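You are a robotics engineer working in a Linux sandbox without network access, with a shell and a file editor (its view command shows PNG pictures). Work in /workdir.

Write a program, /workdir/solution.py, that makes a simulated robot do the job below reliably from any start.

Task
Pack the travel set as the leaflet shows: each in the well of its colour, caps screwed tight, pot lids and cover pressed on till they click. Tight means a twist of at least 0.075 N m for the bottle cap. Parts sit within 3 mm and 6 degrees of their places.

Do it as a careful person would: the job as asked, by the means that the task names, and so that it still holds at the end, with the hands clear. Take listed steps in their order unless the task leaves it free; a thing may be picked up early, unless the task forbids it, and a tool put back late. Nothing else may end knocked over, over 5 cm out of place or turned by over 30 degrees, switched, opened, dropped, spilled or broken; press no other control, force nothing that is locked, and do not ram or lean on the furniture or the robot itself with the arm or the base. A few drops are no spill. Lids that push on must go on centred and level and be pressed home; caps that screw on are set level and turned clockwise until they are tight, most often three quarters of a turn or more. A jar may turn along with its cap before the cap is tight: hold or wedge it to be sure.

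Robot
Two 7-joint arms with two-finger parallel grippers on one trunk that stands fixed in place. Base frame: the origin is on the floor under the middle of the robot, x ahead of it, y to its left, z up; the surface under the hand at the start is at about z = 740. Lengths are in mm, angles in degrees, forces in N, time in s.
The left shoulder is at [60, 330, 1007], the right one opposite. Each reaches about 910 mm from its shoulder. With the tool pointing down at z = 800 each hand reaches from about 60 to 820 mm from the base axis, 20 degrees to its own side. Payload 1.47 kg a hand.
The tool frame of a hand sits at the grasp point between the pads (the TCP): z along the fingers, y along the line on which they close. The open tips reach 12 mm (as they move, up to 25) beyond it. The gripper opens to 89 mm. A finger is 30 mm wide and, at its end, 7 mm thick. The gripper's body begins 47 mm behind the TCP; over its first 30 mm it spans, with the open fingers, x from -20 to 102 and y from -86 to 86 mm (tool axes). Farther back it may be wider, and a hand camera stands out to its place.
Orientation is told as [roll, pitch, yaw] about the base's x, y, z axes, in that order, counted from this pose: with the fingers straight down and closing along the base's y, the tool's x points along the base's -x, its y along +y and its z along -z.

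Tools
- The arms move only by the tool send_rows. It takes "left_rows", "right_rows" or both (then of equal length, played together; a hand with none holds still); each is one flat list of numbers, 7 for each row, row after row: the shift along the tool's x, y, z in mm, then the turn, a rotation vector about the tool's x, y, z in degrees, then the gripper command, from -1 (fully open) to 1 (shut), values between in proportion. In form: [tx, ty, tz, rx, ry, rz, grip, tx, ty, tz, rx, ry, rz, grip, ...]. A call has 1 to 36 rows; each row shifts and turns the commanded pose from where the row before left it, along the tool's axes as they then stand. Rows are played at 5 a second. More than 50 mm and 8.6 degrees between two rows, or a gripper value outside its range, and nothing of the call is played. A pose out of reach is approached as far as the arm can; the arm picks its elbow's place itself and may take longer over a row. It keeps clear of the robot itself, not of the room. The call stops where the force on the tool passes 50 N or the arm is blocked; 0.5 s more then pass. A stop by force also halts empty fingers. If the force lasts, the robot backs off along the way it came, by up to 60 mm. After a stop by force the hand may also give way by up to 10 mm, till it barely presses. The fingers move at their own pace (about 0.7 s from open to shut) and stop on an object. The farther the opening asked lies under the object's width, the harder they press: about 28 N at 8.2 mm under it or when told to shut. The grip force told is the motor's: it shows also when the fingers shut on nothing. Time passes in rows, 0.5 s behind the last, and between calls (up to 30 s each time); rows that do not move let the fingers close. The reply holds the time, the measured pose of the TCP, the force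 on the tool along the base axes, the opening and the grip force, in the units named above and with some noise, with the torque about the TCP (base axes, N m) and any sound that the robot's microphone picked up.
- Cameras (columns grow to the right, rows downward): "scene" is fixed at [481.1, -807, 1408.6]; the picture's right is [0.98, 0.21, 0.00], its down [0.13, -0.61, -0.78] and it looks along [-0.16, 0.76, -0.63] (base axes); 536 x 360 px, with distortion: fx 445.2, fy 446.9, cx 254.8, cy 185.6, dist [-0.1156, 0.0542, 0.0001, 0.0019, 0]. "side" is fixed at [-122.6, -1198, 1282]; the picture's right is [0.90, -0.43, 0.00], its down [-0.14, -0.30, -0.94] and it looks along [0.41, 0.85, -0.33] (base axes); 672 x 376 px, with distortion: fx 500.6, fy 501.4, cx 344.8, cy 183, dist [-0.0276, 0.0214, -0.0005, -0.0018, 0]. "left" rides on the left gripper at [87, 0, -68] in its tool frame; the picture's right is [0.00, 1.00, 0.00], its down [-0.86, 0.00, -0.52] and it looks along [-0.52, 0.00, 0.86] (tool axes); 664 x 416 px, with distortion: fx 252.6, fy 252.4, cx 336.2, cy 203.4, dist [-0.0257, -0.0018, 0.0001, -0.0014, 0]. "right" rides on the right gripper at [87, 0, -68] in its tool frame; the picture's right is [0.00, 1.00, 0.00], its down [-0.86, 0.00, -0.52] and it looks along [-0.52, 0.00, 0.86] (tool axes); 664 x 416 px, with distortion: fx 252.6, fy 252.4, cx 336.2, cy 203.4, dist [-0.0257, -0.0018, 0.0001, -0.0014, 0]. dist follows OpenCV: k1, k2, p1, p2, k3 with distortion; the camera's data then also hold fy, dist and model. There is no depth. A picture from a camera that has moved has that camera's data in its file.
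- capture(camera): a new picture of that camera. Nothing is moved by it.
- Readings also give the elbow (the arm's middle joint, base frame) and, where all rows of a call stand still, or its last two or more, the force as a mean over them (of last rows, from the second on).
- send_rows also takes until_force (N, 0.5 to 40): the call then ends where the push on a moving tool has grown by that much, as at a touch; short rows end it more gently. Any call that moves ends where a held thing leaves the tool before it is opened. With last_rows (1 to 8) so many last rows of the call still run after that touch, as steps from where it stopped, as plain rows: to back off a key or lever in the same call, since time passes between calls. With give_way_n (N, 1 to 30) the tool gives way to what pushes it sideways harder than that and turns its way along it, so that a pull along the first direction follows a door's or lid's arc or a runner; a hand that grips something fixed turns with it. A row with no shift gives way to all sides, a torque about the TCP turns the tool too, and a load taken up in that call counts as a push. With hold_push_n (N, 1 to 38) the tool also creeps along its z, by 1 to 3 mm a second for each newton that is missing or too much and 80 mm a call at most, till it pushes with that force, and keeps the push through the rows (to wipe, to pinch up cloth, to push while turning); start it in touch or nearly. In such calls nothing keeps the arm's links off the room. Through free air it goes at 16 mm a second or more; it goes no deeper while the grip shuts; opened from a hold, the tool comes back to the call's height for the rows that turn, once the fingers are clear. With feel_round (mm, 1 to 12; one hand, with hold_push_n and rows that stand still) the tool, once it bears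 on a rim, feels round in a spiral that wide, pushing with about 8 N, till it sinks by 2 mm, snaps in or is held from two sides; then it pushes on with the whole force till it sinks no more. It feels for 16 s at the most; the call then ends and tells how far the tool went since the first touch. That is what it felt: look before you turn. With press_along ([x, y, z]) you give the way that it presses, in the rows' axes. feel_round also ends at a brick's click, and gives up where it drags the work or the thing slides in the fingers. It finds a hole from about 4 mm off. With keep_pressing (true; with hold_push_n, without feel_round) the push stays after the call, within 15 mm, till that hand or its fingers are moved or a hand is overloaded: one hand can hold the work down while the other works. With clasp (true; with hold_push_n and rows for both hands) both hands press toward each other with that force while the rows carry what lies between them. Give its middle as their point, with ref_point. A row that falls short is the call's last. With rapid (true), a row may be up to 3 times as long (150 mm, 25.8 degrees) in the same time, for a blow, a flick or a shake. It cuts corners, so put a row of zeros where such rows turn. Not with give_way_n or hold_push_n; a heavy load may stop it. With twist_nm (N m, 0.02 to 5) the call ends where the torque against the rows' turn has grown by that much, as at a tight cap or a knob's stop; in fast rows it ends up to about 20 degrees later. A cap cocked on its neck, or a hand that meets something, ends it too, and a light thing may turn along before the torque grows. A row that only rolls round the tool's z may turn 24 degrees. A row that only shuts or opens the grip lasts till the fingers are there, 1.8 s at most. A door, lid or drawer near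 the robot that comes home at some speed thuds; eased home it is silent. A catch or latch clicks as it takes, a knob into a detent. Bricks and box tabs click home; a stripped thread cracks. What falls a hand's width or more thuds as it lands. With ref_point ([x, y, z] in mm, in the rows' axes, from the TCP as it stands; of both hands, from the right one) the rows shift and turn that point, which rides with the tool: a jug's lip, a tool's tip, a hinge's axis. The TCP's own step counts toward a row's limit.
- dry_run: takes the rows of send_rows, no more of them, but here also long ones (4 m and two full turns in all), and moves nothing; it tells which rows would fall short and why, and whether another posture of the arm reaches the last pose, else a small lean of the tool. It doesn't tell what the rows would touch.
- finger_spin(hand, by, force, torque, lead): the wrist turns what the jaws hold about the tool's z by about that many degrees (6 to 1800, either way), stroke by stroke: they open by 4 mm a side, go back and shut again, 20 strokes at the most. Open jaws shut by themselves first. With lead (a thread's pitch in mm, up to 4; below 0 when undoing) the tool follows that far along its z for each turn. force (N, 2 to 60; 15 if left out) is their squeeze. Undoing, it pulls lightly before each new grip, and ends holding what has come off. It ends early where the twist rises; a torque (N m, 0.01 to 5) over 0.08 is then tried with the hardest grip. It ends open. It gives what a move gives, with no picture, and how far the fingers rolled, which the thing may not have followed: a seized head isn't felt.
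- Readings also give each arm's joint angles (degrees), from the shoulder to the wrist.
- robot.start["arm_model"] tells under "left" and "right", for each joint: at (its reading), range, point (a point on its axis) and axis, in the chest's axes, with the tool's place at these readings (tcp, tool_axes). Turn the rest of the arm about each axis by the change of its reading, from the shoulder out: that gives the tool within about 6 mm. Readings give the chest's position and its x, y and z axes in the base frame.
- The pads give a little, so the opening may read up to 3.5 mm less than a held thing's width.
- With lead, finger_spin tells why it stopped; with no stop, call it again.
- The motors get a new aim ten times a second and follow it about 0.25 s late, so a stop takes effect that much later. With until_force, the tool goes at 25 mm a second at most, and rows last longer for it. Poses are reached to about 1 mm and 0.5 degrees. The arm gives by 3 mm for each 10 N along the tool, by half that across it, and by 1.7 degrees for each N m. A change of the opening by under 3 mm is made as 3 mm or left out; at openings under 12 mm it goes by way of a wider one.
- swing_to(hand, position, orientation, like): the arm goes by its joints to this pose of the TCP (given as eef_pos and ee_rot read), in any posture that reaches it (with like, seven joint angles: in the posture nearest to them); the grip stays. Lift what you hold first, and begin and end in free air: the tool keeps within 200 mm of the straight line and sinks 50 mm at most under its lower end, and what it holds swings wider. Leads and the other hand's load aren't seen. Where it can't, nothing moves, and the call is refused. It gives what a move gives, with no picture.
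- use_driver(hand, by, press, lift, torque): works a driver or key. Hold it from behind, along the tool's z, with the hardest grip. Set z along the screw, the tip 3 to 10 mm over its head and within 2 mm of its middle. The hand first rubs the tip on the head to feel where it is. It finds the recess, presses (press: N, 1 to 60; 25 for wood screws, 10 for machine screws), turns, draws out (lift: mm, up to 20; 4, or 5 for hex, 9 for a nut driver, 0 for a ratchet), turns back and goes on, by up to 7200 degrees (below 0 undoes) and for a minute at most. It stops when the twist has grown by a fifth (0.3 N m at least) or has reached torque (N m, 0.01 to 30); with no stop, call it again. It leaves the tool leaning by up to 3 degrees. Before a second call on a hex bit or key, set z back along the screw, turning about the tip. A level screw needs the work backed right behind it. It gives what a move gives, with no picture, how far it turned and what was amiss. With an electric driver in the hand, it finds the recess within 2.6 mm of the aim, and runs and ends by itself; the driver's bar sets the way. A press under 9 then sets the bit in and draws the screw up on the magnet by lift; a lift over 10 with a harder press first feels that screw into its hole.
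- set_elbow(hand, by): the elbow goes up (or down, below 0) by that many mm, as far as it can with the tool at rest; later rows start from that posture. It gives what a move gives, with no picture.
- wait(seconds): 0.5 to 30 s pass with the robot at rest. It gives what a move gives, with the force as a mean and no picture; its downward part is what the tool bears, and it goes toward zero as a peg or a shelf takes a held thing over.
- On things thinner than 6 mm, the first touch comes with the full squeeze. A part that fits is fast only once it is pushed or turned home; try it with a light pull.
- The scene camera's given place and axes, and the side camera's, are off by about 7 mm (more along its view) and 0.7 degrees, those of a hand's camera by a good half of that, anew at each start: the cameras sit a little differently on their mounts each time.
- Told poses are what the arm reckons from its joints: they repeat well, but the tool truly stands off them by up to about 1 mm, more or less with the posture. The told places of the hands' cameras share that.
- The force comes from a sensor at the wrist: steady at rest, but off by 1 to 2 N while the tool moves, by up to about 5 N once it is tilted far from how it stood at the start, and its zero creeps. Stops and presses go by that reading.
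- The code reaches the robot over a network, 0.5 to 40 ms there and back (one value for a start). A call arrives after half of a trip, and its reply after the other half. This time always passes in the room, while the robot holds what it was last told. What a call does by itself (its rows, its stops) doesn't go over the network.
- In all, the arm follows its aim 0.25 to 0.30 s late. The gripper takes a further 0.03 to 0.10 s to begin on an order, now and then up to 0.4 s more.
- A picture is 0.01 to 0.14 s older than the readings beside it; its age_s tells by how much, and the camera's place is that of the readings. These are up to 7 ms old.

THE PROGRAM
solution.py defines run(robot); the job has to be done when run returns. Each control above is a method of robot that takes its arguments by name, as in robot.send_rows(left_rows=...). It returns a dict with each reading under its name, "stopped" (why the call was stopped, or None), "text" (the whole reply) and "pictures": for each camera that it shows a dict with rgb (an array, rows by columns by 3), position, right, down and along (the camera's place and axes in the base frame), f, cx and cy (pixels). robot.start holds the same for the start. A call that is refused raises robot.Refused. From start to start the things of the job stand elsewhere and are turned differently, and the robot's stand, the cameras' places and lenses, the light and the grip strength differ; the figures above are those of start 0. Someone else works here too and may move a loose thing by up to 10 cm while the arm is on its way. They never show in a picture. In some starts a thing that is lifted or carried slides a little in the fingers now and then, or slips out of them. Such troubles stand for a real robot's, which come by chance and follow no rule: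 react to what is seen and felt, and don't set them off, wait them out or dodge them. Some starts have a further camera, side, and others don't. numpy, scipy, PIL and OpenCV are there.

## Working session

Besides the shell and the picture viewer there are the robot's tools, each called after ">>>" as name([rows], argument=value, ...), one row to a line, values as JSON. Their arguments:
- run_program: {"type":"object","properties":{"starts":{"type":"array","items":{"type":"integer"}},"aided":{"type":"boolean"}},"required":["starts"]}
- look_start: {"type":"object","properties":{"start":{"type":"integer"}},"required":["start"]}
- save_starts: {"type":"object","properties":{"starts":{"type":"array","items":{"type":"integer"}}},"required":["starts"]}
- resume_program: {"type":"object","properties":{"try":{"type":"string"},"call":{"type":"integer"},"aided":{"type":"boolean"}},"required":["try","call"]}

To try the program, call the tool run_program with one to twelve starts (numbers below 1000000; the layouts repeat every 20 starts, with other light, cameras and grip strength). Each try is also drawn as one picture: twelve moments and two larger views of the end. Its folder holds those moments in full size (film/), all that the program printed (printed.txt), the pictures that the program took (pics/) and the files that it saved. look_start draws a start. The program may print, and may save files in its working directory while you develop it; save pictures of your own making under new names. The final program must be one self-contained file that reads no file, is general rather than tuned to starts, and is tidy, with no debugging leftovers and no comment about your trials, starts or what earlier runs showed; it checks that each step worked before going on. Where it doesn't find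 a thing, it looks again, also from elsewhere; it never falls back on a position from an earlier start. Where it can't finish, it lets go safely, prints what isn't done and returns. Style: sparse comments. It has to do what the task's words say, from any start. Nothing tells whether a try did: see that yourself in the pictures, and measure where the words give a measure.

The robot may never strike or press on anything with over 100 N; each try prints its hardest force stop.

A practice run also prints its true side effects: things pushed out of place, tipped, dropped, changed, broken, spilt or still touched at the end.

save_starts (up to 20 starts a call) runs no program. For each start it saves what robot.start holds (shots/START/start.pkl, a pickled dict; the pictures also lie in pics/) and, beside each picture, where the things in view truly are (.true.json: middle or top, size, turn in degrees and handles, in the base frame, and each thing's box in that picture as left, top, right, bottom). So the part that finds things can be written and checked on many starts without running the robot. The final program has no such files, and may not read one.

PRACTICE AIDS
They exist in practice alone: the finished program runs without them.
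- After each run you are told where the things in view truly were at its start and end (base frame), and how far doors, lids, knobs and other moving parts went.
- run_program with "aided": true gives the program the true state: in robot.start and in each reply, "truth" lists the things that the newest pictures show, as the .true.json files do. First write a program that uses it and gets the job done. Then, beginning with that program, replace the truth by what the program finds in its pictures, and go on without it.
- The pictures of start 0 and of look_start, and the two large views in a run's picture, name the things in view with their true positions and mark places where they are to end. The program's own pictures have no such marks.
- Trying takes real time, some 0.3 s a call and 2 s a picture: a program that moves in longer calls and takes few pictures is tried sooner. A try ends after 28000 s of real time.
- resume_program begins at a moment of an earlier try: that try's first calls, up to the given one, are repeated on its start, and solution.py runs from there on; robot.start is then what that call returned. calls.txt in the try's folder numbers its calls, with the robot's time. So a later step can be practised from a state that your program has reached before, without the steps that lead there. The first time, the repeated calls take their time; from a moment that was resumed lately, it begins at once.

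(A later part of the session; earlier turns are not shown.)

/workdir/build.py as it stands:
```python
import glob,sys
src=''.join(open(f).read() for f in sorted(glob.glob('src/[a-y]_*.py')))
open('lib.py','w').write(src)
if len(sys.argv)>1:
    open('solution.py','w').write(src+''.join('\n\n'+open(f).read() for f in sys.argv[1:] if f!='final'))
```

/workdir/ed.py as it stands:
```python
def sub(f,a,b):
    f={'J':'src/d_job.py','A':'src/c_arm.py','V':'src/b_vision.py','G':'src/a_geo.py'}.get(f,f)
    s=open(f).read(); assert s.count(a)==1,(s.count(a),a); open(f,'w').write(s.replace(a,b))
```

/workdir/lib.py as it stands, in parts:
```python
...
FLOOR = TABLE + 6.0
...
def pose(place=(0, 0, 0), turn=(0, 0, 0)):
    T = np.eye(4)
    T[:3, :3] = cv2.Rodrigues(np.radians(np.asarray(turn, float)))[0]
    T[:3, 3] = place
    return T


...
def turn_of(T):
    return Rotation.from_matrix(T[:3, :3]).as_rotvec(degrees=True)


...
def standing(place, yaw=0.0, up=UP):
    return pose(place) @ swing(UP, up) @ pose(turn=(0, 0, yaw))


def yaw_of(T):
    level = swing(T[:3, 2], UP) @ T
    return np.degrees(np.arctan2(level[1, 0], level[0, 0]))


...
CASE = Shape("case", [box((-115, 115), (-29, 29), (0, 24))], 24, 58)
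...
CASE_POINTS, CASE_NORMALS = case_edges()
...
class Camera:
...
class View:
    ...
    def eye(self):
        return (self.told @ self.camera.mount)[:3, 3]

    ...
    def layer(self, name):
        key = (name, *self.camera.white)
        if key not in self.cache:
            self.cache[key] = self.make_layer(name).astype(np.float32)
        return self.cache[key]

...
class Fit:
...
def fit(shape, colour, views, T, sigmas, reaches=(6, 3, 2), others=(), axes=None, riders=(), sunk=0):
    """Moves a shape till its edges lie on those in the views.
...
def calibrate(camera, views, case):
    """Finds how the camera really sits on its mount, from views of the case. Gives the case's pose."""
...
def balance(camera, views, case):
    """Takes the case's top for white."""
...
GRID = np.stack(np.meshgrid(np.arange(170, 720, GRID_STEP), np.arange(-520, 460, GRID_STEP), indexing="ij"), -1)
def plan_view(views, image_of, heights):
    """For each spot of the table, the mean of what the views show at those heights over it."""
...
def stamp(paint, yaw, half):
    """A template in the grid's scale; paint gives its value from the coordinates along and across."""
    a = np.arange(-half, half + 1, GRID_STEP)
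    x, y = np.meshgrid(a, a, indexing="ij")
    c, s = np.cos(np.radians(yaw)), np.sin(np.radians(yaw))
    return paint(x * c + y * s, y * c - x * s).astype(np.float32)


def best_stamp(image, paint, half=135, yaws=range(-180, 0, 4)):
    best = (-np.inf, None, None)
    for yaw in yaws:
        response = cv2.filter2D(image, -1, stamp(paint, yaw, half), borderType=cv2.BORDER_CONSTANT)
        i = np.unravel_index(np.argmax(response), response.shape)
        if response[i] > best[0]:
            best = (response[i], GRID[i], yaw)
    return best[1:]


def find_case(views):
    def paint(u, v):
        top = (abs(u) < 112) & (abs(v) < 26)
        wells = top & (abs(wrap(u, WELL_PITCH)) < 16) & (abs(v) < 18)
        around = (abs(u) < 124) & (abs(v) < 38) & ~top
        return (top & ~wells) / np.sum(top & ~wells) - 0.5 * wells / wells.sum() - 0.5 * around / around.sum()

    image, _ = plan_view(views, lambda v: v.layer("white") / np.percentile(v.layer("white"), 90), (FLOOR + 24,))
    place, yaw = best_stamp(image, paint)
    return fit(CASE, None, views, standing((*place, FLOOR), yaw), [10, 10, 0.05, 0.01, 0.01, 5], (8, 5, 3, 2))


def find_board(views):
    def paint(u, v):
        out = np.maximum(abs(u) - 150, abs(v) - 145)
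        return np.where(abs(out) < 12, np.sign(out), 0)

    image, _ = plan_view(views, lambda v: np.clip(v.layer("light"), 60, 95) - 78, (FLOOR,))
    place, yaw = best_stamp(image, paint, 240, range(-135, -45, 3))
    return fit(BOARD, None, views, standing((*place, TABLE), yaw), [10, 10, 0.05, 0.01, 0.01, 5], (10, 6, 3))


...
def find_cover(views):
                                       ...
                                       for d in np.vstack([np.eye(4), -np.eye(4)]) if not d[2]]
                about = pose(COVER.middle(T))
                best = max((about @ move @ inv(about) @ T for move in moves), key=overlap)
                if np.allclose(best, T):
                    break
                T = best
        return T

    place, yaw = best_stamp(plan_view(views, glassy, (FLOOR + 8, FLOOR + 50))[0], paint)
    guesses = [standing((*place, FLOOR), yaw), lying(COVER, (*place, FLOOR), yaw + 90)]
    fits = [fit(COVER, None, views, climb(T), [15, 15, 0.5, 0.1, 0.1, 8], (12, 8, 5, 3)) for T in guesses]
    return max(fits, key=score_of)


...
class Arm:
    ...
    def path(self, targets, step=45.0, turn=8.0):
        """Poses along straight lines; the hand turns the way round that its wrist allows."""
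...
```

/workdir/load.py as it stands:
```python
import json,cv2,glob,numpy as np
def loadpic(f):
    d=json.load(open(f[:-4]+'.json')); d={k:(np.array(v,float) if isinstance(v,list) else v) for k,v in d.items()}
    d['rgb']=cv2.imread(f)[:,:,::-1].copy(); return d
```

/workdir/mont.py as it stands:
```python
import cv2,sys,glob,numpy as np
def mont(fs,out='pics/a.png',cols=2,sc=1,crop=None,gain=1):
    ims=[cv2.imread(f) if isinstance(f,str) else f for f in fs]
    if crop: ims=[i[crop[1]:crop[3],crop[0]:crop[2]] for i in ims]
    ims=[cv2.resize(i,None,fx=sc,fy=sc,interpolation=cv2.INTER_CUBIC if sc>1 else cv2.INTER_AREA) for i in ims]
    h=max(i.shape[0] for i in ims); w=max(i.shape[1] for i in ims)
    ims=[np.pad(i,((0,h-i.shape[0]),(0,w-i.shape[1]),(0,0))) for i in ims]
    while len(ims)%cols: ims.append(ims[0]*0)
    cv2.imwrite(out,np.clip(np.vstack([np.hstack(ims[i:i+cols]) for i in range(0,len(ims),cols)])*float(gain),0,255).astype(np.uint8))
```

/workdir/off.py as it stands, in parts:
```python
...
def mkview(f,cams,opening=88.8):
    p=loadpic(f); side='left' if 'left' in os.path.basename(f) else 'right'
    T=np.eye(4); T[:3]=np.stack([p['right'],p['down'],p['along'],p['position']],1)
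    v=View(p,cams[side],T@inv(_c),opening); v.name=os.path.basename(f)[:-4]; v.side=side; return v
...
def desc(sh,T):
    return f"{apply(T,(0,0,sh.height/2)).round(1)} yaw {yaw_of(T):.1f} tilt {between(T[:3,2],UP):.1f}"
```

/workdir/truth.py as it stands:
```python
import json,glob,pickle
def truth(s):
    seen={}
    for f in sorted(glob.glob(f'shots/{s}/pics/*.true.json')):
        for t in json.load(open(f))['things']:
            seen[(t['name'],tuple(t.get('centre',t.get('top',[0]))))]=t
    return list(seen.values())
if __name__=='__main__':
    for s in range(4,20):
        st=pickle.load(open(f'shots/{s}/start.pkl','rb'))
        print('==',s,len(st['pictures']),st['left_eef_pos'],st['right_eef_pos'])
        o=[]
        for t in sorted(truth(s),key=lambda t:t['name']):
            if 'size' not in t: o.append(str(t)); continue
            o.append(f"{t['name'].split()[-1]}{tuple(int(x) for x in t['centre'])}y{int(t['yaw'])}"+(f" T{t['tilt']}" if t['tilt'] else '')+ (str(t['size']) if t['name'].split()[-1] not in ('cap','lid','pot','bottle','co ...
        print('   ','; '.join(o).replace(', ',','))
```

>>> run_program(starts=[80,81,82,83,84,85,86,87,88,89])

```text
start 80: the program ran to its end; ended at 784 s after 533 calls; force stops 0; side effects: none; picture: runs/049_start80/film.png
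truly, at the start (base frame, mm): travel case middle [409.0, -116.0, 758.0], turned -90.0 degrees; travel bottle middle [452.0, -349.0, 774.0], turned 74.0 degrees; cream pot middle [314.0, 3.0, 763.0], turned -113.0 degrees; travel bottle middle [330.0, -56.0, 780.0], turned -90.0 degrees; cream pot middle [316.0, -196.0, 763.0], turned -33.0 degrees; travel bottle middle [329.0, -116.0, 780.0], turned -90.0 degrees; bottle cap middle [344.0, 100.0, 748.0], turned -47.0 degrees; pot lid middle [246.0, 89.0, 746.0], turned 144.0 degrees; bottle cap middle [255.0, -347.0, 748.0], turned 33.0 degrees; pot lid middle [243.0, 8.0, 752.0], turned 105.0 degrees; bottle cap middle [266.0, -175.0, 754.0], turned -90.0 degrees; case cover middle [496.0, -117.0, 786.0], turned -90.0 degrees; black work board middle [384.0, -116.0, 743.0], turned -90.0 degrees; travel leaflet middle [693.0, -18.0, 873.0], turned -92.0 degrees; yellow t-shirt middle [332.0, -602.0, 763.0], its own corners (two of the hem, then the upper outer ends) [[243.0, -622.0, 742.0], [313.0, -681.0, 755.0], [388.0, -690.0, 751.0], [297.0, -501.0, 741.0]], the middle of its top edge [439.0, -635.0, 754.0], 24% lying open
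truly, at the end (base frame, mm): travel case middle [414.0, -109.0, 758.0], turned -92.0 degrees; travel bottle middle [417.0, -23.0, 786.0], turned 86.0 degrees; cream pot middle [415.0, -65.0, 769.0], turned -144.0 degrees; travel bottle middle [414.0, -109.0, 786.0], turned -95.0 degrees; cream pot middle [412.0, -151.0, 769.0], turned -5.0 degrees; travel bottle middle [410.0, -195.0, 786.0], turned -95.0 degrees; bottle cap middle [417.0, -23.0, 817.0], turned -92.0 degrees; pot lid middle [415.0, -65.0, 786.0], turned 96.0 degrees; bottle cap middle [414.0, -109.0, 817.0], turned 121.0 degrees; pot lid middle [412.0, -151.0, 786.0], turned 73.0 degrees; bottle cap middle [410.0, -195.0, 817.0], turned -20.0 degrees; case cover middle [414.0, -109.0, 792.0], turned -92.0 degrees; yellow t-shirt middle [332.0, -602.0, 763.0], its own corners (two of the hem, then the upper outer ends) [[243.0, -622.0, 742.0], [313.0, -681.0, 755.0], [388.0, -690.0, 751.0], [297.0, -501.0, 741.0]], the middle of its top edge [439.0, -635.0, 754.0], 24% lying open; folded white t-shirt middle [568.0, -614.0, 770.0], turned -89.0 degrees; folded teal t-shirt middle [575.0, -608.0, 750.0], turned -91.0 degrees
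The set is packed.

start 81: the program ran to its end; ended at 956 s after 666 calls; force stops 0; side effects: none; picture: runs/049_start81/film.png
truly, at the start (base frame, mm): travel case middle [403.0, -65.0, 758.0], turned -90.0 degrees; travel bottle middle [298.0, -187.0, 780.0], turned -151.0 degrees; cream pot middle [420.0, 95.0, 761.0], turned -34.0 degrees; travel bottle middle [323.0, -5.0, 780.0], turned -90.0 degrees; cream pot middle [302.0, -262.0, 757.0], turned -62.0 degrees; travel bottle middle [417.0, -277.0, 774.0], turned -121.0 degrees; bottle cap middle [256.0, -42.0, 754.0], turned -105.0 degrees; pot lid middle [333.0, 96.0, 750.0], turned -23.0 degrees; bottle cap middle [265.0, -128.0, 754.0], turned 126.0 degrees; pot lid middle [258.0, 113.0, 746.0], turned 10.0 degrees; bottle cap middle [240.0, -283.0, 748.0], turned -25.0 degrees; case cover middle [490.0, -65.0, 786.0], turned -90.0 degrees; travel leaflet middle [685.0, -98.0, 873.0], turned -82.0 degrees; black work board middle [378.0, -65.0, 743.0], turned -90.0 degrees; folded white t-shirt middle [568.0, -564.0, 770.0], turned -89.0 degrees; folded teal t-shirt middle [574.0, -558.0, 750.0], turned -91.0 degrees
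truly, at the end (base frame, mm): travel case middle [401.0, -58.0, 758.0], turned -90.0 degrees; travel bottle middle [402.0, 28.0, 786.0], turned -93.0 degrees; cream pot middle [401.0, -16.0, 769.0], turned -65.0 degrees; travel bottle middle [401.0, -58.0, 786.0], turned -93.0 degrees; cream pot middle [400.0, -102.0, 769.0], turned 12.0 degrees; travel bottle middle [400.0, -144.0, 786.0], turned 87.0 degrees; bottle cap middle [402.0, 28.0, 817.0], turned -75.0 degrees; pot lid middle [401.0, -16.0, 786.0], turned 8.0 degrees; bottle cap middle [401.0, -58.0, 817.0], turned 171.0 degrees; pot lid middle [400.0, -102.0, 786.0], turned 19.0 degrees; bottle cap middle [400.0, -144.0, 817.0], turned 22.0 degrees; case cover middle [401.0, -58.0, 792.0], turned -91.0 degrees; yellow t-shirt middle [332.0, -552.0, 763.0], its own corners (two of the hem, then the upper outer ends) [[243.0, -572.0, 742.0], [313.0, -631.0, 755.0], [388.0, -640.0, 751.0], [297.0, -451.0, 741.0]], the middle of its top edge [439.0, -585.0, 754.0], 24% lying open; folded white t-shirt middle [568.0, -564.0, 770.0], turned -89.0 degrees; folded teal t-shirt middle [574.0, -558.0, 750.0], turned -91.0 degrees
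the green bottle slid in the fingers
the purple lid slid in the fingers
The set is packed.

start 82: the program ran to its end; ended at 1010 s after 678 calls; force stops 0; side effects: none; picture: runs/049_start82/film.png
truly, at the start (base frame, mm): travel case middle [403.0, 35.0, 758.0], turned -90.0 degrees; travel bottle middle [279.0, -18.0, 780.0], turned -57.0 degrees; cream pot middle [234.0, 233.0, 757.0], turned 177.0 degrees; travel bottle middle [323.0, 95.0, 780.0], turned -90.0 degrees; cream pot middle [421.0, -199.0, 757.0], turned -25.0 degrees; travel bottle middle [323.0, 35.0, 780.0], turned -90.0 degrees; bottle cap middle [263.0, -157.0, 748.0], turned -79.0 degrees; pot lid middle [234.0, 82.0, 752.0], turned 159.0 degrees; bottle cap middle [260.0, -85.0, 754.0], turned -90.0 degrees; pot lid middle [459.0, 270.0, 746.0], turned 178.0 degrees; bottle cap middle [285.0, 247.0, 748.0], turned -67.0 degrees; case cover middle [497.0, 80.0, 775.0], turned 84.0 degrees; black work board middle [378.0, 35.0, 743.0], turned -90.0 degrees; travel leaflet middle [696.0, 13.0, 873.0], turned -88.0 degrees; yellow t-shirt middle [332.0, -452.0, 763.0], its own corners (two of the hem, then the upper outer ends) [[243.0, -472.0, 742.0], [313.0, -531.0, 755.0], [387.0, -540.0, 751.0], [297.0, -351.0, 741.0]], the middle of its top edge [439.0, -485.0, 754.0], 24% lying open; folded white t-shirt middle [568.0, -464.0, 770.0], turned -89.0 degrees
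truly, at the end (base frame, mm): travel case middle [408.0, 34.0, 758.0], turned -91.0 degrees; travel bottle middle [410.0, 120.0, 786.0], turned -93.0 degrees; cream pot middle [408.0, 77.0, 769.0], turned 166.0 degrees; travel bottle middle [408.0, 34.0, 786.0], turned -94.0 degrees; cream pot middle [407.0, -8.0, 769.0], turned 46.0 degrees; travel bottle middle [407.0, -52.0, 786.0], turned -94.0 degrees; bottle cap middle [410.0, 120.0, 817.0], turned -34.0 degrees; pot lid middle [408.0, 77.0, 786.0], turned 128.0 degrees; bottle cap middle [408.0, 34.0, 817.0], turned -49.0 degrees; pot lid middle [407.0, -8.0, 786.0], turned 100.0 degrees; bottle cap middle [407.0, -52.0, 817.0], turned -26.0 degrees; case cover middle [408.0, 34.0, 792.0], turned 89.0 degrees; yellow t-shirt middle [332.0, -452.0, 763.0], its own corners (two of the hem, then the upper outer ends) [[243.0, -472.0, 742.0], [313.0, -531.0, 755.0], [387.0, -540.0, 751.0], [297.0, -351.0, 741.0]], the middle of its top edge [439.0, -485.0, 754.0], 24% lying open; folded white t-shirt middle [568.0, -464.0, 770.0], turned -89.0 degrees; folded teal t-shirt middle [574.0, -458.0, 750.0], turned -91.0 degrees
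the blue bottle slid in the fingers
the yellow pot slipped out of the fingers
The set is packed.

start 83: the program ran to its end; ended at 848 s after 568 calls; force stops 0; side effects: none; picture: runs/049_start83/film.png
truly, at the start (base frame, mm): travel case middle [455.0, -41.0, 758.0], turned -95.0 degrees; travel bottle middle [370.0, -93.0, 780.0], turned -95.0 degrees; cream pot middle [374.0, 213.0, 757.0], turned 3.0 degrees; travel bottle middle [383.0, -228.0, 774.0], turned 43.0 degrees; cream pot middle [379.0, -156.0, 763.0], turned -95.0 degrees; travel bottle middle [372.0, -6.0, 780.0], turned 9.0 degrees; bottle cap middle [425.0, 209.0, 748.0], turned 1.0 degrees; pot lid middle [498.0, 158.0, 746.0], turned -160.0 degrees; bottle cap middle [289.0, -103.0, 754.0], turned -152.0 degrees; pot lid middle [297.0, 111.0, 751.0], turned 92.0 degrees; bottle cap middle [281.0, -206.0, 748.0], turned -64.0 degrees; case cover middle [542.0, -49.0, 786.0], turned -95.0 degrees; black work board middle [430.0, -38.0, 743.0], turned -95.0 degrees
truly, at the end (base frame, mm): travel case middle [463.0, -42.0, 758.0], turned -98.0 degrees; travel bottle middle [475.0, 43.0, 786.0], turned -100.0 degrees; cream pot middle [469.0, 1.0, 769.0], turned -79.0 degrees; travel bottle middle [463.0, -42.0, 786.0], turned 80.0 degrees; cream pot middle [458.0, -85.0, 769.0], turned -43.0 degrees; travel bottle middle [451.0, -127.0, 786.0], turned 80.0 degrees; bottle cap middle [475.0, 43.0, 817.0], turned -85.0 degrees; pot lid middle [469.0, 1.0, 786.0], turned 117.0 degrees; bottle cap middle [463.0, -42.0, 817.0], turned -112.0 degrees; pot lid middle [457.0, -86.0, 787.0], turned 30.0 degrees; bottle cap middle [451.0, -127.0, 817.0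], turned 22.0 degrees; case cover middle [463.0, -42.0, 792.0], turned -98.0 degrees; yellow t-shirt middle [382.0, -502.0, 763.0], its own corners (two of the hem, then the upper outer ends) [[293.0, -522.0, 742.0], [363.0, -581.0, 755.0], [437.0, -590.0, 751.0], [347.0, -401.0, 741.0]], the middle of its top edge [489.0, -535.0, 754.0], 24% lying open; folded white t-shirt middle [618.0, -514.0, 770.0], turned -89.0 degrees; folded teal t-shirt middle [624.0, -508.0, 750.0], turned -91.0 degrees
The set is packed.

start 84: the program ran to its end; ended at 116 s after 90 calls; force stops 0; side effects: none; picture: runs/049_start84/film.png
truly, at the start (base frame, mm): travel case middle [453.0, -15.0, 758.0], turned -90.0 degrees; travel bottle middle [360.0, -116.0, 780.0], turned -12.0 degrees; cream pot middle [361.0, 208.0, 757.0], turned 84.0 degrees; travel bottle middle [381.0, 7.0, 780.0], turned 101.0 degrees; cream pot middle [464.0, -176.0, 761.0], turned -150.0 degrees; travel bottle middle [428.0, -263.0, 774.0], turned -53.0 degrees; bottle cap middle [466.0, 132.0, 754.0], turned 49.0 degrees; pot lid middle [293.0, 13.0, 752.0], turned -114.0 degrees; bottle cap middle [310.0, -135.0, 754.0], turned -90.0 degrees; pot lid middle [278.0, 136.0, 749.0], turned 174.0 degrees; bottle cap middle [276.0, -79.0, 752.0], turned -122.0 degrees; case cover middle [540.0, -15.0, 786.0], turned -90.0 degrees; black work board middle [428.0, -15.0, 743.0], turned -90.0 degrees; travel leaflet middle [728.0, -105.0, 873.0], turned -93.0 degrees; yellow t-shirt middle [382.0, -502.0, 763.0], its own corners (two of the hem, then the upper outer ends) [[293.0, -522.0, 742.0], [363.0, -581.0, 755.0], [437.0, -590.0, 751.0], [347.0, -401.0, 741.0]],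 the middle of its top edge [489.0, -535.0, 754.0], 24% lying open
truly, at the end (base frame, mm): travel case middle [453.0, -15.0, 758.0], turned -90.0 degrees; travel bottle middle [360.0, -116.0, 780.0], turned -12.0 degrees; cream pot middle [361.0, 208.0, 757.0], turned 84.0 degrees; travel bottle middle [381.0, 7.0, 780.0], turned 101.0 degrees; cream pot middle [464.0, -176.0, 761.0], turned -150.0 degrees; travel bottle middle [428.0, -263.0, 774.0], turned -53.0 degrees; bottle cap middle [466.0, 132.0, 754.0], turned 49.0 degrees; pot lid middle [293.0, 13.0, 752.0], turned -114.0 degrees; bottle cap middle [310.0, -135.0, 754.0], turned -90.0 degrees; pot lid middle [278.0, 136.0, 749.0], turned 174.0 degrees; bottle cap middle [276.0, -79.0, 752.0], turned -122.0 degrees; case cover middle [540.0, -15.0, 786.0], turned -90.0 degrees; yellow t-shirt middle [382.0, -502.0, 763.0], its own corners (two of the hem, then the upper outer ends) [[293.0, -522.0, 742.0], [363.0, -581.0, 755.0], [437.0, -590.0, 751.0], [347.0, -401.0, 741.0]], the middle of its top edge [489.0, -535.0, 754.0], 24% lying open; folded white t-shirt middle [618.0, -514.0, 770.0], turned -89.0 degrees; folded teal t-shirt middle [624.0, -508.0, 750.0], turned -91.0 degrees
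the case wasn't found
the case wasn't found
the case wasn't found
the case wasn't found
gave up on the case
Not done: nothing is packed

start 85: the program ran to its end; ended at 1004 s after 683 calls; force stops 0; side effects: none; picture: runs/049_start85/film.png
truly, at the start (base frame, mm): travel case middle [453.0, -115.0, 758.0], turned -90.0 degrees; travel bottle middle [358.0, -330.0, 774.0], turned 98.0 degrees; cream pot middle [342.0, 96.0, 757.0], turned -135.0 degrees; travel bottle middle [377.0, -179.0, 780.0], turned -139.0 degrees; cream pot middle [477.0, -367.0, 757.0], turned 154.0 degrees; travel bottle middle [373.0, -115.0, 780.0], turned -90.0 degrees; bottle cap middle [369.0, 19.0, 754.0], turned -35.0 degrees; pot lid middle [301.0, -155.0, 752.0], turned 151.0 degrees; bottle cap middle [284.0, -245.0, 754.0], turned -117.0 degrees; pot lid middle [310.0, -55.0, 752.0], turned -90.0 degrees; bottle cap middle [381.0, -43.0, 754.0], turned -61.0 degrees; case cover middle [565.0, -161.0, 775.0], turned -83.0 degrees; travel leaflet middle [749.0, -176.0, 873.0], turned -86.0 degrees; black work board middle [428.0, -115.0, 743.0], turned -90.0 degrees; folded white t-shirt middle [618.0, -614.0, 770.0], turned -89.0 degrees; folded teal t-shirt middle [624.0, -609.0, 750.0], turned -91.0 degrees
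truly, at the end (base frame, mm): travel case middle [450.0, -117.0, 758.0], turned -89.0 degrees; travel bottle middle [448.0, -31.0, 786.0], turned 89.0 degrees; cream pot middle [449.0, -74.0, 769.0], turned -179.0 degrees; travel bottle middle [450.0, -117.0, 786.0], turned -91.0 degrees; cream pot middle [451.0, -160.0, 769.0], turned -115.0 degrees; travel bottle middle [452.0, -203.0, 786.0], turned -91.0 degrees; bottle cap middle [448.0, -31.0, 817.0], turned 15.0 degrees; pot lid middle [449.0, -74.0, 786.0], turned -148.0 degrees; bottle cap middle [450.0, -117.0, 817.0], turned -134.0 degrees; pot lid middle [451.0, -160.0, 786.0], turned -43.0 degrees; bottle cap middle [452.0, -203.0, 817.0], turned -24.0 degrees; case cover middle [450.0, -117.0, 792.0], turned 91.0 degrees; yellow t-shirt middle [382.0, -602.0, 763.0], its own corners (two of the hem, then the upper outer ends) [[293.0, -622.0, 742.0], [363.0, -681.0, 755.0], [437.0, -690.0, 751.0], [347.0, -501.0, 741.0]], the middle of its top edge [489.0, -635.0, 754.0], 24% lying open; folded white t-shirt middle [618.0, -614.0, 770.0], turned -89.0 degrees; folded teal t-shirt middle [624.0, -609.0, 750.0], turned -91.0 degrees
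the pink bottle slipped out of the fingers
the fingers missed the green cap
The set is packed.

start 86: the program ran to its end; ended at 1037 s after 701 calls; force stops 0; side effects: none; picture: runs/049_start86/film.png
truly, at the start (base frame, mm): travel case middle [403.0, -65.0, 758.0], turned -90.0 degrees; travel bottle middle [367.0, -258.0, 774.0], turned 112.0 degrees; cream pot middle [328.0, 70.0, 763.0], turned -117.0 degrees; travel bottle middle [309.0, -131.0, 780.0], turned 93.0 degrees; cream pot middle [431.0, -214.0, 763.0], turned 12.0 degrees; travel bottle middle [323.0, -65.0, 780.0], turned -90.0 degrees; bottle cap middle [296.0, 151.0, 748.0], turned -170.0 degrees; pot lid middle [237.0, -94.0, 752.0], turned 150.0 degrees; bottle cap middle [259.0, -197.0, 754.0], turned -111.0 degrees; pot lid middle [260.0, -5.0, 752.0], turned -90.0 degrees; bottle cap middle [249.0, 143.0, 748.0], turned -60.0 degrees; case cover middle [490.0, -65.0, 786.0], turned -90.0 degrees; travel leaflet middle [640.0, -12.0, 873.0], turned -89.0 degrees; black work board middle [378.0, -65.0, 743.0], turned -90.0 degrees
truly, at the end (base frame, mm): travel case middle [404.0, -76.0, 758.0], turned -91.0 degrees; travel bottle middle [405.0, 10.0, 786.0], turned 87.0 degrees; cream pot middle [404.0, -34.0, 769.0], turned -118.0 degrees; travel bottle middle [404.0, -76.0, 786.0], turned 87.0 degrees; cream pot middle [403.0, -120.0, 769.0], turned 10.0 degrees; travel bottle middle [402.0, -162.0, 786.0], turned -93.0 degrees; bottle cap middle [405.0, 10.0, 817.0], turned 133.0 degrees; pot lid middle [404.0, -34.0, 786.0], turned 98.0 degrees; bottle cap middle [404.0, -76.0, 817.0], turned -126.0 degrees; pot lid middle [403.0, -120.0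, 786.0], turned -61.0 degrees; bottle cap middle [402.0, -162.0, 817.0], turned -104.0 degrees; case cover middle [404.0, -76.0, 792.0], turned -91.0 degrees; yellow t-shirt middle [332.0, -552.0, 763.0], its own corners (two of the hem, then the upper outer ends) [[243.0, -572.0, 742.0], [313.0, -631.0, 755.0], [388.0, -640.0, 751.0], [297.0, -451.0, 741.0]], the middle of its top edge [439.0, -585.0, 754.0], 24% lying open; folded white t-shirt middle [568.0, -564.0, 770.0], turned -89.0 degrees; folded teal t-shirt middle [574.0, -558.0, 750.0], turned -91.0 degrees
the blue bottle slipped out of the fingers
the green bottle slipped out of the fingers
The set is packed.

start 87: the program ran to its end; ended at 794 s after 548 calls; force stops 0; side effects: none; picture: runs/049_start87/film.png
truly, at the start (base frame, mm): travel case middle [405.0, 69.0, 758.0], turned -86.0 degrees; travel bottle middle [315.0, -14.0, 780.0], turned -169.0 degrees; cream pot middle [247.0, 182.0, 763.0], turned 83.0 degrees; travel bottle middle [323.0, 95.0, 780.0], turned -90.0 degrees; cream pot middle [393.0, -149.0, 757.0], turned 157.0 degrees; travel bottle middle [323.0, 35.0, 780.0], turned -90.0 degrees; bottle cap middle [259.0, -64.0, 754.0], turned 96.0 degrees; pot lid middle [248.0, 247.0, 746.0], turned -10.0 degrees; bottle cap middle [245.0, -201.0, 748.0], turned -36.0 degrees; pot lid middle [237.0, 102.0, 752.0], turned 33.0 degrees; bottle cap middle [357.0, 241.0, 748.0], turned -61.0 degrees; case cover middle [490.0, 35.0, 786.0], turned -90.0 degrees; black work board middle [378.0, 35.0, 743.0], turned -90.0 degrees; travel leaflet middle [696.0, -49.0, 873.0], turned -78.0 degrees
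truly, at the end (base frame, mm): travel case middle [417.0, 74.0, 758.0], turned -90.0 degrees; travel bottle middle [417.0, 160.0, 786.0], turned -92.0 degrees; cream pot middle [417.0, 116.0, 769.0], turned 99.0 degrees; travel bottle middle [417.0, 74.0, 786.0], turned -92.0 degrees; cream pot middle [417.0, 32.0, 769.0], turned -116.0 degrees; travel bottle middle [417.0, -12.0, 786.0], turned -92.0 degrees; bottle cap middle [417.0, 160.0, 817.0], turned 127.0 degrees; pot lid middle [417.0, 116.0, 786.0], turned 6.0 degrees; bottle cap middle [417.0, 74.0, 817.0], turned -47.0 degrees; pot lid middle [417.0, 32.0, 786.0], turned -11.0 degrees; bottle cap middle [417.0, -12.0, 817.0], turned -157.0 degrees; case cover middle [417.0, 74.0, 792.0], turned -90.0 degrees; yellow t-shirt middle [332.0, -452.0, 763.0], its own corners (two of the hem, then the upper outer ends) [[243.0, -472.0, 742.0], [313.0, -531.0, 755.0], [387.0, -540.0, 751.0], [297.0, -351.0, 741.0]], the middle of its top edge [439.0, -485.0, 754.0], 24% lying open; folded white t-shirt middle [568.0, -464.0, 770.0], turned -89.0 degrees; folded teal t-shirt middle [574.0, -459.0, 750.0], turned -91.0 degrees
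The set is packed.

start 88: the program ran to its end; ended at 929 s after 628 calls; force stops 0; side effects: none; picture: runs/049_start88/film.png
truly, at the start (base frame, mm): travel case middle [453.0, -65.0, 758.0], turned -90.0 degrees; travel bottle middle [496.0, -287.0, 774.0], turned 93.0 degrees; cream pot middle [355.0, 12.0, 763.0], turned -76.0 degrees; travel bottle middle [341.0, -112.0, 780.0], turned 81.0 degrees; cream pot middle [343.0, -202.0, 763.0], turned 111.0 degrees; travel bottle middle [400.0, -279.0, 774.0], turned 34.0 degrees; bottle cap middle [289.0, -283.0, 748.0], turned -179.0 degrees; pot lid middle [313.0, 146.0, 746.0], turned -21.0 degrees; bottle cap middle [294.0, -187.0, 754.0], turned 93.0 degrees; pot lid middle [302.0, -16.0, 752.0], turned 87.0 degrees; bottle cap middle [444.0, 142.0, 748.0], turned -112.0 degrees; case cover middle [562.0, -33.0, 775.0], turned 91.0 degrees; black work board middle [428.0, -65.0, 743.0], turned -90.0 degrees; travel leaflet middle [767.0, -61.0, 873.0], turned -84.0 degrees; yellow t-shirt middle [382.0, -552.0, 763.0], its own corners (two of the hem, then the upper outer ends) [[293.0, -572.0, 742.0], [363.0, -631.0, 755.0], [437.0, -640.0, 751.0], [347.0, -451.0, 741.0]], the middle of its top edge [489.0, -585.0, 754.0], 24% lying open; folded white t-shirt middle [618.0, -564.0, 770.0], turned -89.0 degrees
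truly, at the end (base frame, mm): travel case middle [460.0, -65.0, 758.0], turned -93.0 degrees; travel bottle middle [463.0, 21.0, 786.0], turned 87.0 degrees; cream pot middle [461.0, -22.0, 769.0], turned -119.0 degrees; travel bottle middle [459.0, -65.0, 786.0], turned 85.0 degrees; cream pot middle [458.0, -107.0, 769.0], turned 169.0 degrees; travel bottle middle [456.0, -151.0, 786.0], turned 85.0 degrees; bottle cap middle [463.0, 21.0, 817.0], turned 164.0 degrees; pot lid middle [461.0, -22.0, 786.0], turned -83.0 degrees; bottle cap middle [459.0, -65.0, 817.0], turned 163.0 degrees; pot lid middle [458.0, -107.0, 787.0], turned 38.0 degrees; bottle cap middle [456.0, -151.0, 817.0], turned -176.0 degrees; case cover middle [460.0, -65.0, 792.0], turned 87.0 degrees; yellow t-shirt middle [382.0, -552.0, 763.0], its own corners (two of the hem, then the upper outer ends) [[293.0, -572.0, 742.0], [363.0, -631.0, 755.0], [437.0, -640.0, 751.0], [347.0, -451.0, 741.0]], the middle of its top edge [489.0, -585.0, 754.0], 24% lying open; folded white t-shirt middle [618.0, -564.0, 770.0], turned -89.0 degrees; folded teal t-shirt middle [624.0, -559.0, 750.0], turned -91.0 degrees
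the fingers missed the purple lid
The set is packed.

start 89: the program ran to its end; ended at 813 s after 539 calls; force stops 0; side effects: none; picture: runs/049_start89/film.png
truly, at the start (base frame, mm): travel case middle [466.0, 44.0, 758.0], turned -90.0 degrees; travel bottle middle [373.0, -75.0, 780.0], turned -90.0 degrees; cream pot middle [344.0, 124.0, 763.0], turned 35.0 degrees; travel bottle middle [319.0, -138.0, 780.0], turned -175.0 degrees; cream pot middle [479.0, -172.0, 762.0], turned -176.0 degrees; travel bottle middle [378.0, 19.0, 780.0], turned -48.0 degrees; bottle cap middle [287.0, 178.0, 748.0], turned -89.0 degrees; pot lid middle [310.0, -15.0, 752.0], turned -90.0 degrees; bottle cap middle [311.0, -250.0, 748.0], turned -5.0 degrees; pot lid middle [310.0, 45.0, 752.0], turned -90.0 degrees; bottle cap middle [310.0, -75.0, 754.0], turned -90.0 degrees; case cover middle [540.0, -15.0, 786.0], turned -90.0 degrees; black work board middle [428.0, -15.0, 743.0], turned -90.0 degrees; travel leaflet middle [733.0, -72.0, 873.0], turned -84.0 degrees
truly, at the end (base frame, mm): travel case middle [466.0, 43.0, 758.0], turned -91.0 degrees; travel bottle middle [467.0, 129.0, 786.0], turned -93.0 degrees; cream pot middle [466.0, 85.0, 769.0], turned -10.0 degrees; travel bottle middle [466.0, 43.0, 786.0], turned -93.0 degrees; cream pot middle [465.0, 0.0, 769.0], turned -102.0 degrees; travel bottle middle [465.0, -43.0, 786.0], turned -93.0 degrees; bottle cap middle [467.0, 129.0, 817.0], turned -152.0 degrees; pot lid middle [466.0, 85.0, 786.0], turned -46.0 degrees; bottle cap middle [466.0, 43.0, 817.0], turned 67.0 degrees; pot lid middle [465.0, 0.0, 786.0], turned -136.0 degrees; bottle cap middle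 [465.0, -43.0, 817.0], turned -44.0 degrees; case cover middle [466.0, 43.0, 792.0], turned -91.0 degrees; yellow t-shirt middle [382.0, -502.0, 763.0], its own corners (two of the hem, then the upper outer ends) [[293.0, -522.0, 742.0], [363.0, -581.0, 755.0], [437.0, -590.0, 751.0], [347.0, -401.0, 741.0]], the middle of its top edge [489.0, -535.0, 754.0], 24% lying open; folded white t-shirt middle [618.0, -514.0, 770.0], turned -89.0 degrees; folded teal t-shirt middle [624.0, -509.0, 750.0], turned -91.0 degrees
The set is packed.
```

```bash
cd /workdir && ls runs/049_start84/pics | grep png | head -12 | tr '\n' ' '; python - <<'EOF'
from PIL import Image
import glob
fs=sorted(glob.glob('/workdir/runs/049_start84/pics/*_left.png')+glob.glob('/workdir/runs/049_start84/pics/*_right.png'))[:8]
fs=[fs[i] for i in (0,2,3,5,6,7)]
ims=[Image.open(f) for f in fs]
W,H=ims[0].size
o=Image.new('RGB',(W*2,H*3))
for i,m in enumerate(ims): o.paste(m,(i%2*W,i//2*H))
o.save('/workdir/pics/m84.png')
EOF
```

```text
000_left.png 000_right.png 000_scene.png 000_side.png 006_left.png 009_left.png 013_left.png 016_right.png 019_right.png 023_right.png 030_left.png 033_left.png 
```

View /workdir/pics/m84.png

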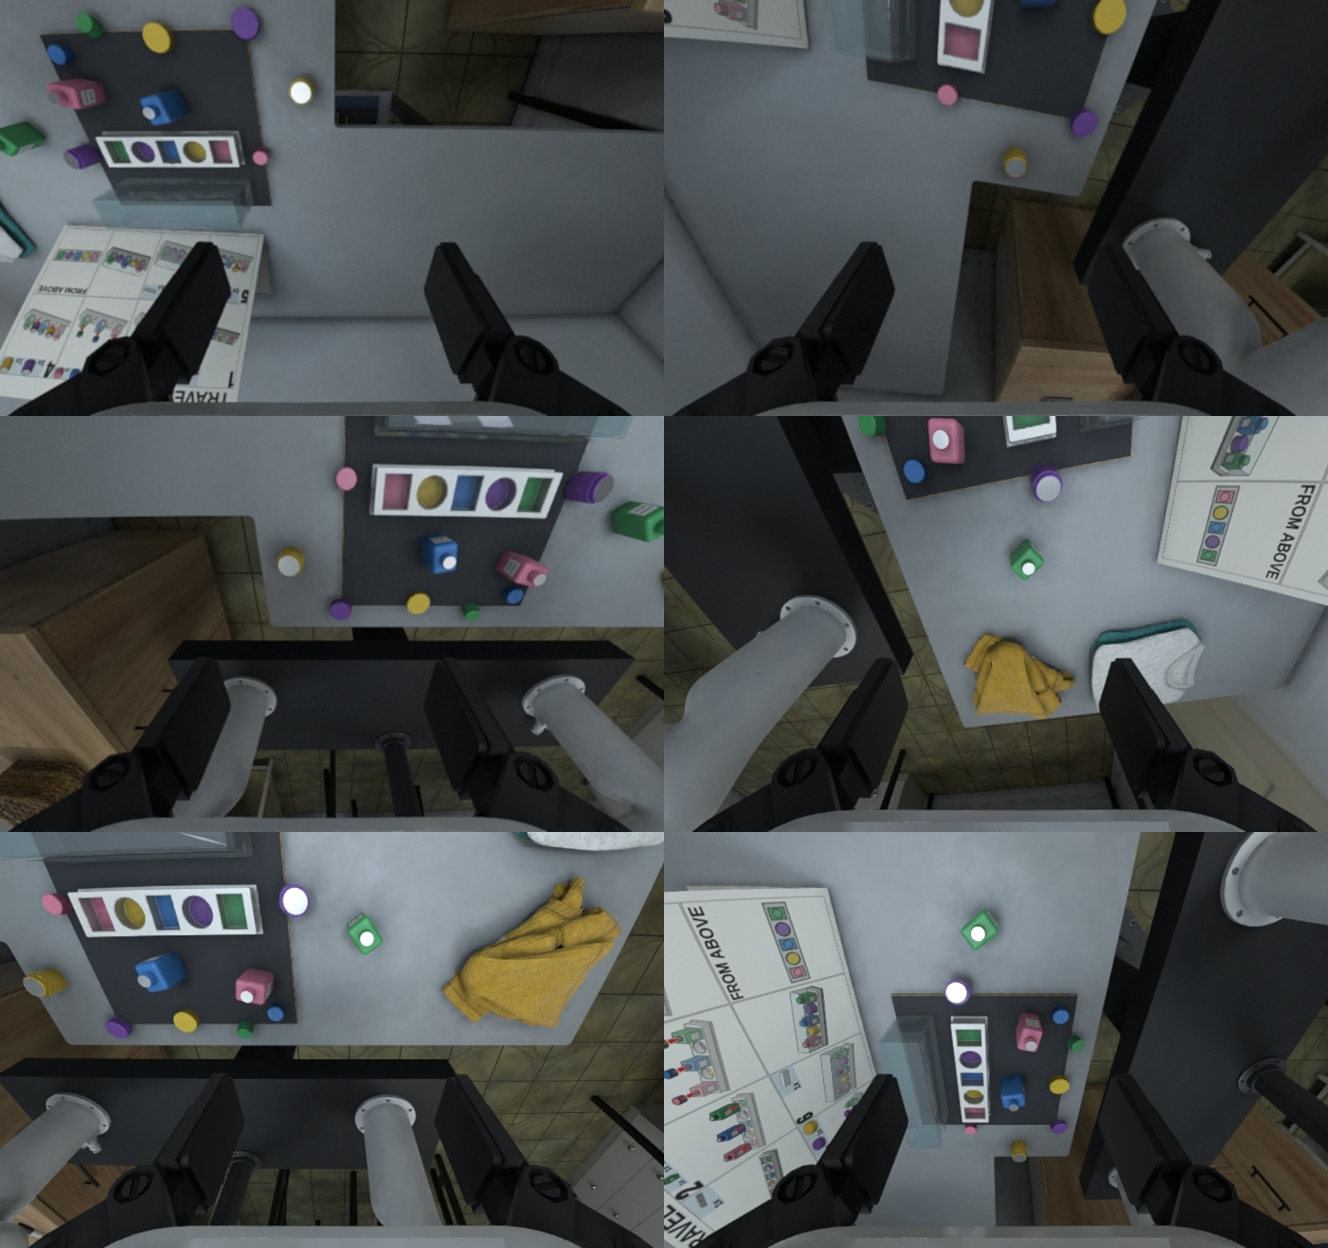

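```bash
cd /workdir && cat > v34.py <<'EOF'
from off import *
import lib
cams={'left':Camera(),'right':Camera()}
run='049_start84'
fs=sorted(glob.glob(f'runs/{run}/pics/*_left.png')+glob.glob(f'runs/{run}/pics/*_right.png'))
vs=[mkview(f,cams) for f in fs[:8]]
bs=lib.best_stamp
def b2(image,*a):
    r=bs(image,*a); print('stamp',r); b2.im=image; return r
lib.best_stamp=b2
f=find_case(vs); print(desc(CASE,f.T),f.score,f.count)
T=standing((453,-15,FLOOR),-90)
f=fit(CASE,None,vs,T,[10,10,.05,.01,.01,5],(8,5,3,2)); print('true',desc(CASE,f.T),f.score,f.count)
for s,c in cams.items():
    g=calibrate(c,[v for v in vs if v.side==s],T); print(s,g.score,c.mount[:3,3].round(1),turn_of(c.mount).round(2)); c.mount=np.eye(4)
cv2.imwrite('pics/m84.png',cv2.resize(np.clip(b2.im[::-1,::-1]*180,0,255).astype(np.uint8),None,fx=3,fy=3))
EOF
python v34.py
```

```text
stamp (array([ 608., -496.]), -180)
[ 608.5 -492.9  758. ] yaw -177.7 tilt 0.0 0.04732690622261174 54
true [450.2 -20.4 758. ] yaw -89.8 tilt 0.0 0.23817359111476757 579
left 0.9774557165861514 [3.  4.1 2.6] [-0.8   0.51 -0.06]
right 0.9862896315338475 [-1.2  5.8  1.6] [-0.    0.08 -0.52]
```

View /workdir/pics/m84.png

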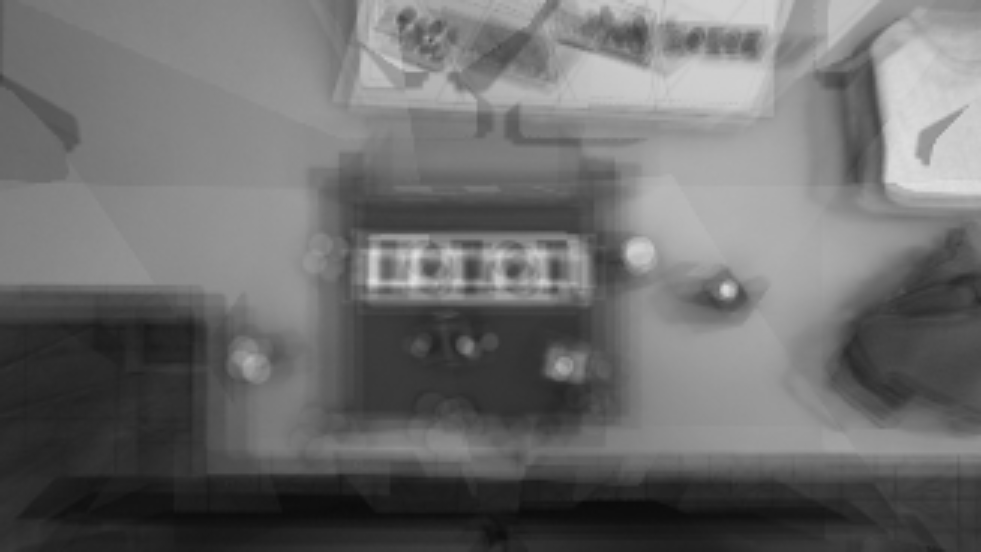

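```bash
cd /workdir && cp lib.py lib_old.py && cat > e44.py <<'EOF'
from ed import sub
sub('V', '''def best_stamp(image, paint, half=135, yaws=range(-180, 0, 4)):
    best = (-np.inf, None, None)
    for yaw in yaws:
        response = cv2.filter2D(image, -1, stamp(paint, yaw, half), borderType=cv2.BORDER_CONSTANT)
        i = np.unravel_index(np.argmax(response), response.shape)
        if response[i] > best[0]:
            best = (response[i], GRID[i], yaw)
    return best[1:]
''', '''def matches(image, paint, count, half=135, yaws=range(-180, 0, 4)):
    """The places and yaws at which a template fits best, each apart from the others."""
    responses = [cv2.filter2D(image, -1, stamp(paint, yaw, half), borderType=cv2.BORDER_REPLICATE) for yaw in yaws]
    response, turn = np.max(responses, 0), np.argmax(responses, 0)
    for _ in range(count):
        i = np.unravel_index(np.argmax(response), response.shape)
        yield GRID[i], yaws[turn[i]]
        response[norm(GRID - GRID[i], axis=2) < 30] = -np.inf
''')
sub('V', '''def find_case(views):
''', '''def find_case(views):
    """Fits each view by itself, since cameras that aren't calibrated yet disagree."""
''')
sub('V', '''    image, _ = plan_view(views, lambda v: v.layer("white") / np.percentile(v.layer("white"), 90), (FLOOR + 24,))
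    place, yaw = best_stamp(image, paint)
    return fit(CASE, None, views, standing((*place, FLOOR), yaw), [10, 10, 0.05, 0.01, 0.01, 5], (8, 5, 3, 2))
''', '''    def agreed(place, yaw):
        T = standing((*place, FLOOR), yaw)
        fits = [fit(CASE, None, [view], T, [10, 10, 0.05, 0.01, 0.01, 5], (10, 6, 3, 2)) for view in views]
        best = sorted(fits, key=lambda found: found.count)[-3:]
        mean = np.mean([found.T for found in best], 0)
        count = sum(found.count for found in best)
        return Fit(standing(mean[:3, 3], yaw_of(mean)), count / len(CASE_POINTS) / 3, count)

    image, _ = plan_view(views, lambda v: v.layer("white") / np.percentile(v.layer("white"), 90), (FLOOR + 24,))
    return max((agreed(place, yaw) for place, yaw in matches(image, paint, 5)), key=score_of)
''')
sub('V', '''    place, yaw = best_stamp(image, paint, 240, range(-135, -45, 3))
''', '''    place, yaw = next(matches(image, paint, 1, 240, range(-135, -45, 3)))
''')
sub('V', '''    place, yaw = best_stamp(plan_view(views, glassy, (FLOOR + 8, FLOOR + 50))[0], paint)
''', '''    place, yaw = next(matches(plan_view(views, glassy, (FLOOR + 8, FLOOR + 50))[0], paint, 1))
''')
EOF
python e44.py && python build.py && cat > v35.py <<'EOF'
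from off import *
import lib, sys
from multiprocessing import Pool
def one(a):
    run,noise,seed=a; rng=np.random.default_rng(seed)
    cams={'left':Camera(),'right':Camera()}
    fs=sorted(glob.glob(f'runs/{run}/pics/0[0-5]*_left.png')+glob.glob(f'runs/{run}/pics/0[0-5]*_right.png'))
    vs=[mkview(f,cams) for f in fs[:16]]
    for s,c in cams.items():
        E=pose(rng.normal(size=3)*3*noise,rng.normal(size=3)*.35*noise)
        for v in vs:
            if v.side==s: v.told=v.told@E
    t=truth(int(run.split('start')[1])%20); t=[x for x in t if x['name']=='travel case'][0]
    t0=time.time(); f=find_case(vs[:8]); dt=time.time()-t0
    e=norm(f.T[:2,3]-t['centre'][:2]); sc=[];er=[];mo=[]
    for s,c in cams.items():
        g=calibrate(c,[v for v in vs if v.side==s],f.T); sc.append(g.score); er.append(norm(g.T[:2,3]-t['centre'][:2])); mo.append(norm(c.mount[:3,3]))
    balance(c,vs,g.T)
    return run,np.round([f.score,e,min(sc),max(er),max(mo),dt],2)
if __name__=='__main__':
    runs=[os.path.basename(d) for r in ('029','042','043','044','049') for d in sorted(glob.glob(f'runs/{r}_*'))]
    noise=float(sys.argv[1])
    with Pool(2) as p: R=p.map(one,[(r,noise,i) for i,r in enumerate(runs)],1)
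    A=np.array([r[1] for r in R]); np.set_printoptions(suppress=True)
    print(len(A),'score err calscore calerr mount dt\n',A.min(0),np.median(A,0),A.max(0))
    for r,a in R:
        if a[0]<.4 or a[2]<.8 or a[3]>2.5: print(r,a)
EOF
cat truth.py; OMP_NUM_THREADS=1 python v35.py 0
```

```text
import json,glob,pickle
def truth(s):
    seen={}
    for f in sorted(glob.glob(f'shots/{s}/pics/*.true.json')):
        for t in json.load(open(f))['things']:
            seen[(t['name'],tuple(t.get('centre',t.get('top',[0]))))]=t
    return list(seen.values())
if __name__=='__main__':
    for s in range(4,20):
        st=pickle.load(open(f'shots/{s}/start.pkl','rb'))
        print('==',s,len(st['pictures']),st['left_eef_pos'],st['right_eef_pos'])
        o=[]
        for t in sorted(truth(s),key=lambda t:t['name']):
            if 'size' not in t: o.append(str(t)); continue
            o.append(f"{t['name'].split()[-1]}{tuple(int(x) for x in t['centre'])}y{int(t['yaw'])}"+(f" T{t['tilt']}" if t['tilt'] else '')+ (str(t['size']) if t['name'].split()[-1] not in ('cap','lid','pot','bottle','cover','case','board','leaflet') else ''))
        print('   ','; '.join(o).replace(', ',','))
50 score err calscore calerr mount dt
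 [0.93 0.72 0.79 0.49 2.49 0.61] [1.    2.58  0.93  1.125 6.785 0.64 ] [ 1.    8.21  0.97  2.28 11.9   0.71]
042_start49 [1.   2.74 0.79 1.32 2.49 0.64]
```

```bash
cd /workdir && OMP_NUM_THREADS=1 python v35.py 1; OMP_NUM_THREADS=1 python v35.py 1.8; python - <<'EOF'
from off import *
import lib
S=[]
for run in [os.path.basename(d) for d in sorted(glob.glob('runs/049_*')+glob.glob('runs/043_*'))]:
    cams={'left':Camera(),'right':Camera()}
    fs=sorted(glob.glob(f'runs/{run}/pics/0[0-5]*_left.png')+glob.glob(f'runs/{run}/pics/0[0-5]*_right.png'))
    vs=[mkview(f,cams) for f in fs[:8]]
    got=[]; so=lib.score_of
    lib.score_of=lambda f:(got.append(f),so(f))[1]
    f=find_case(vs); lib.score_of=so
    S.append((int(np.argmax([g.score for g in got])),round(max([g.score for g in got if norm((g.T-f.T)[:3,3])>10],default=0),2),round(max([g.score for g in got if norm((g.T-f.T)[:3,3])>100],default=0),2)))
print(S)
EOF
```

```text
50 score err calscore calerr mount dt
 [0.77 0.5  0.41 0.49 2.35 0.63] [1.    3.39  0.925 1.095 8.32  0.69 ] [ 1.    8.28  0.97  4.75 18.63  0.77]
042_start42 [0.93 8.22 0.41 4.75 7.68 0.7 ]
042_start49 [1.   5.8  0.79 1.32 5.53 0.69]
043_start54 [ 0.77  3.53  0.7   0.55 17.82  0.67]
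50 score err calscore calerr mount dt
 [0.72 0.43 0.16 0.49 4.11 0.6 ] [ 0.97   4.82   0.92   1.145 10.895  0.66 ] [ 1.   19.45  0.97 25.7  25.96  0.76]
029_start24 [ 0.85 19.45  0.38 24.2  11.42  0.66]
029_start31 [ 0.99  2.79  0.24  0.52 18.18  0.69]
029_start38 [ 0.99  8.32  0.59  0.61 13.14  0.6 ]
042_start42 [ 0.8  13.24  0.27 21.23  9.84  0.66]
042_start49 [0.97 4.71 0.79 1.31 8.19 0.65]
043_start54 [ 0.72  5.66  0.16  7.01 15.79  0.64]
043_start59 [ 0.82 10.14  0.38 12.77  9.35  0.64]
044_start74 [ 0.75 15.34  0.4  25.7   9.22  0.65]
049_start80 [0.85 4.31 0.32 0.66 6.47 0.64]
[(0, 0.61, 0), (0, 0.61, 0), (0, 0.63, 0), (0, 0.62, 0), (0, 0.62, 0), (0, 0.61, 0), (0, 0.61, 0), (0, 0.61, 0), (0, 0.61, 0), (0, 0.61, 0), (0, 0.62, 0), (0, 0.62, 0), (0, 0.64, 0), (0, 0.62, 0), (0, 0.62, 0), (0, 0.63, 0), (0, 0.62, 0), (0, 0.63, 0), (0, 0.61, 0), (0, 0.62, 0), (0, 0.61, 0)]
```

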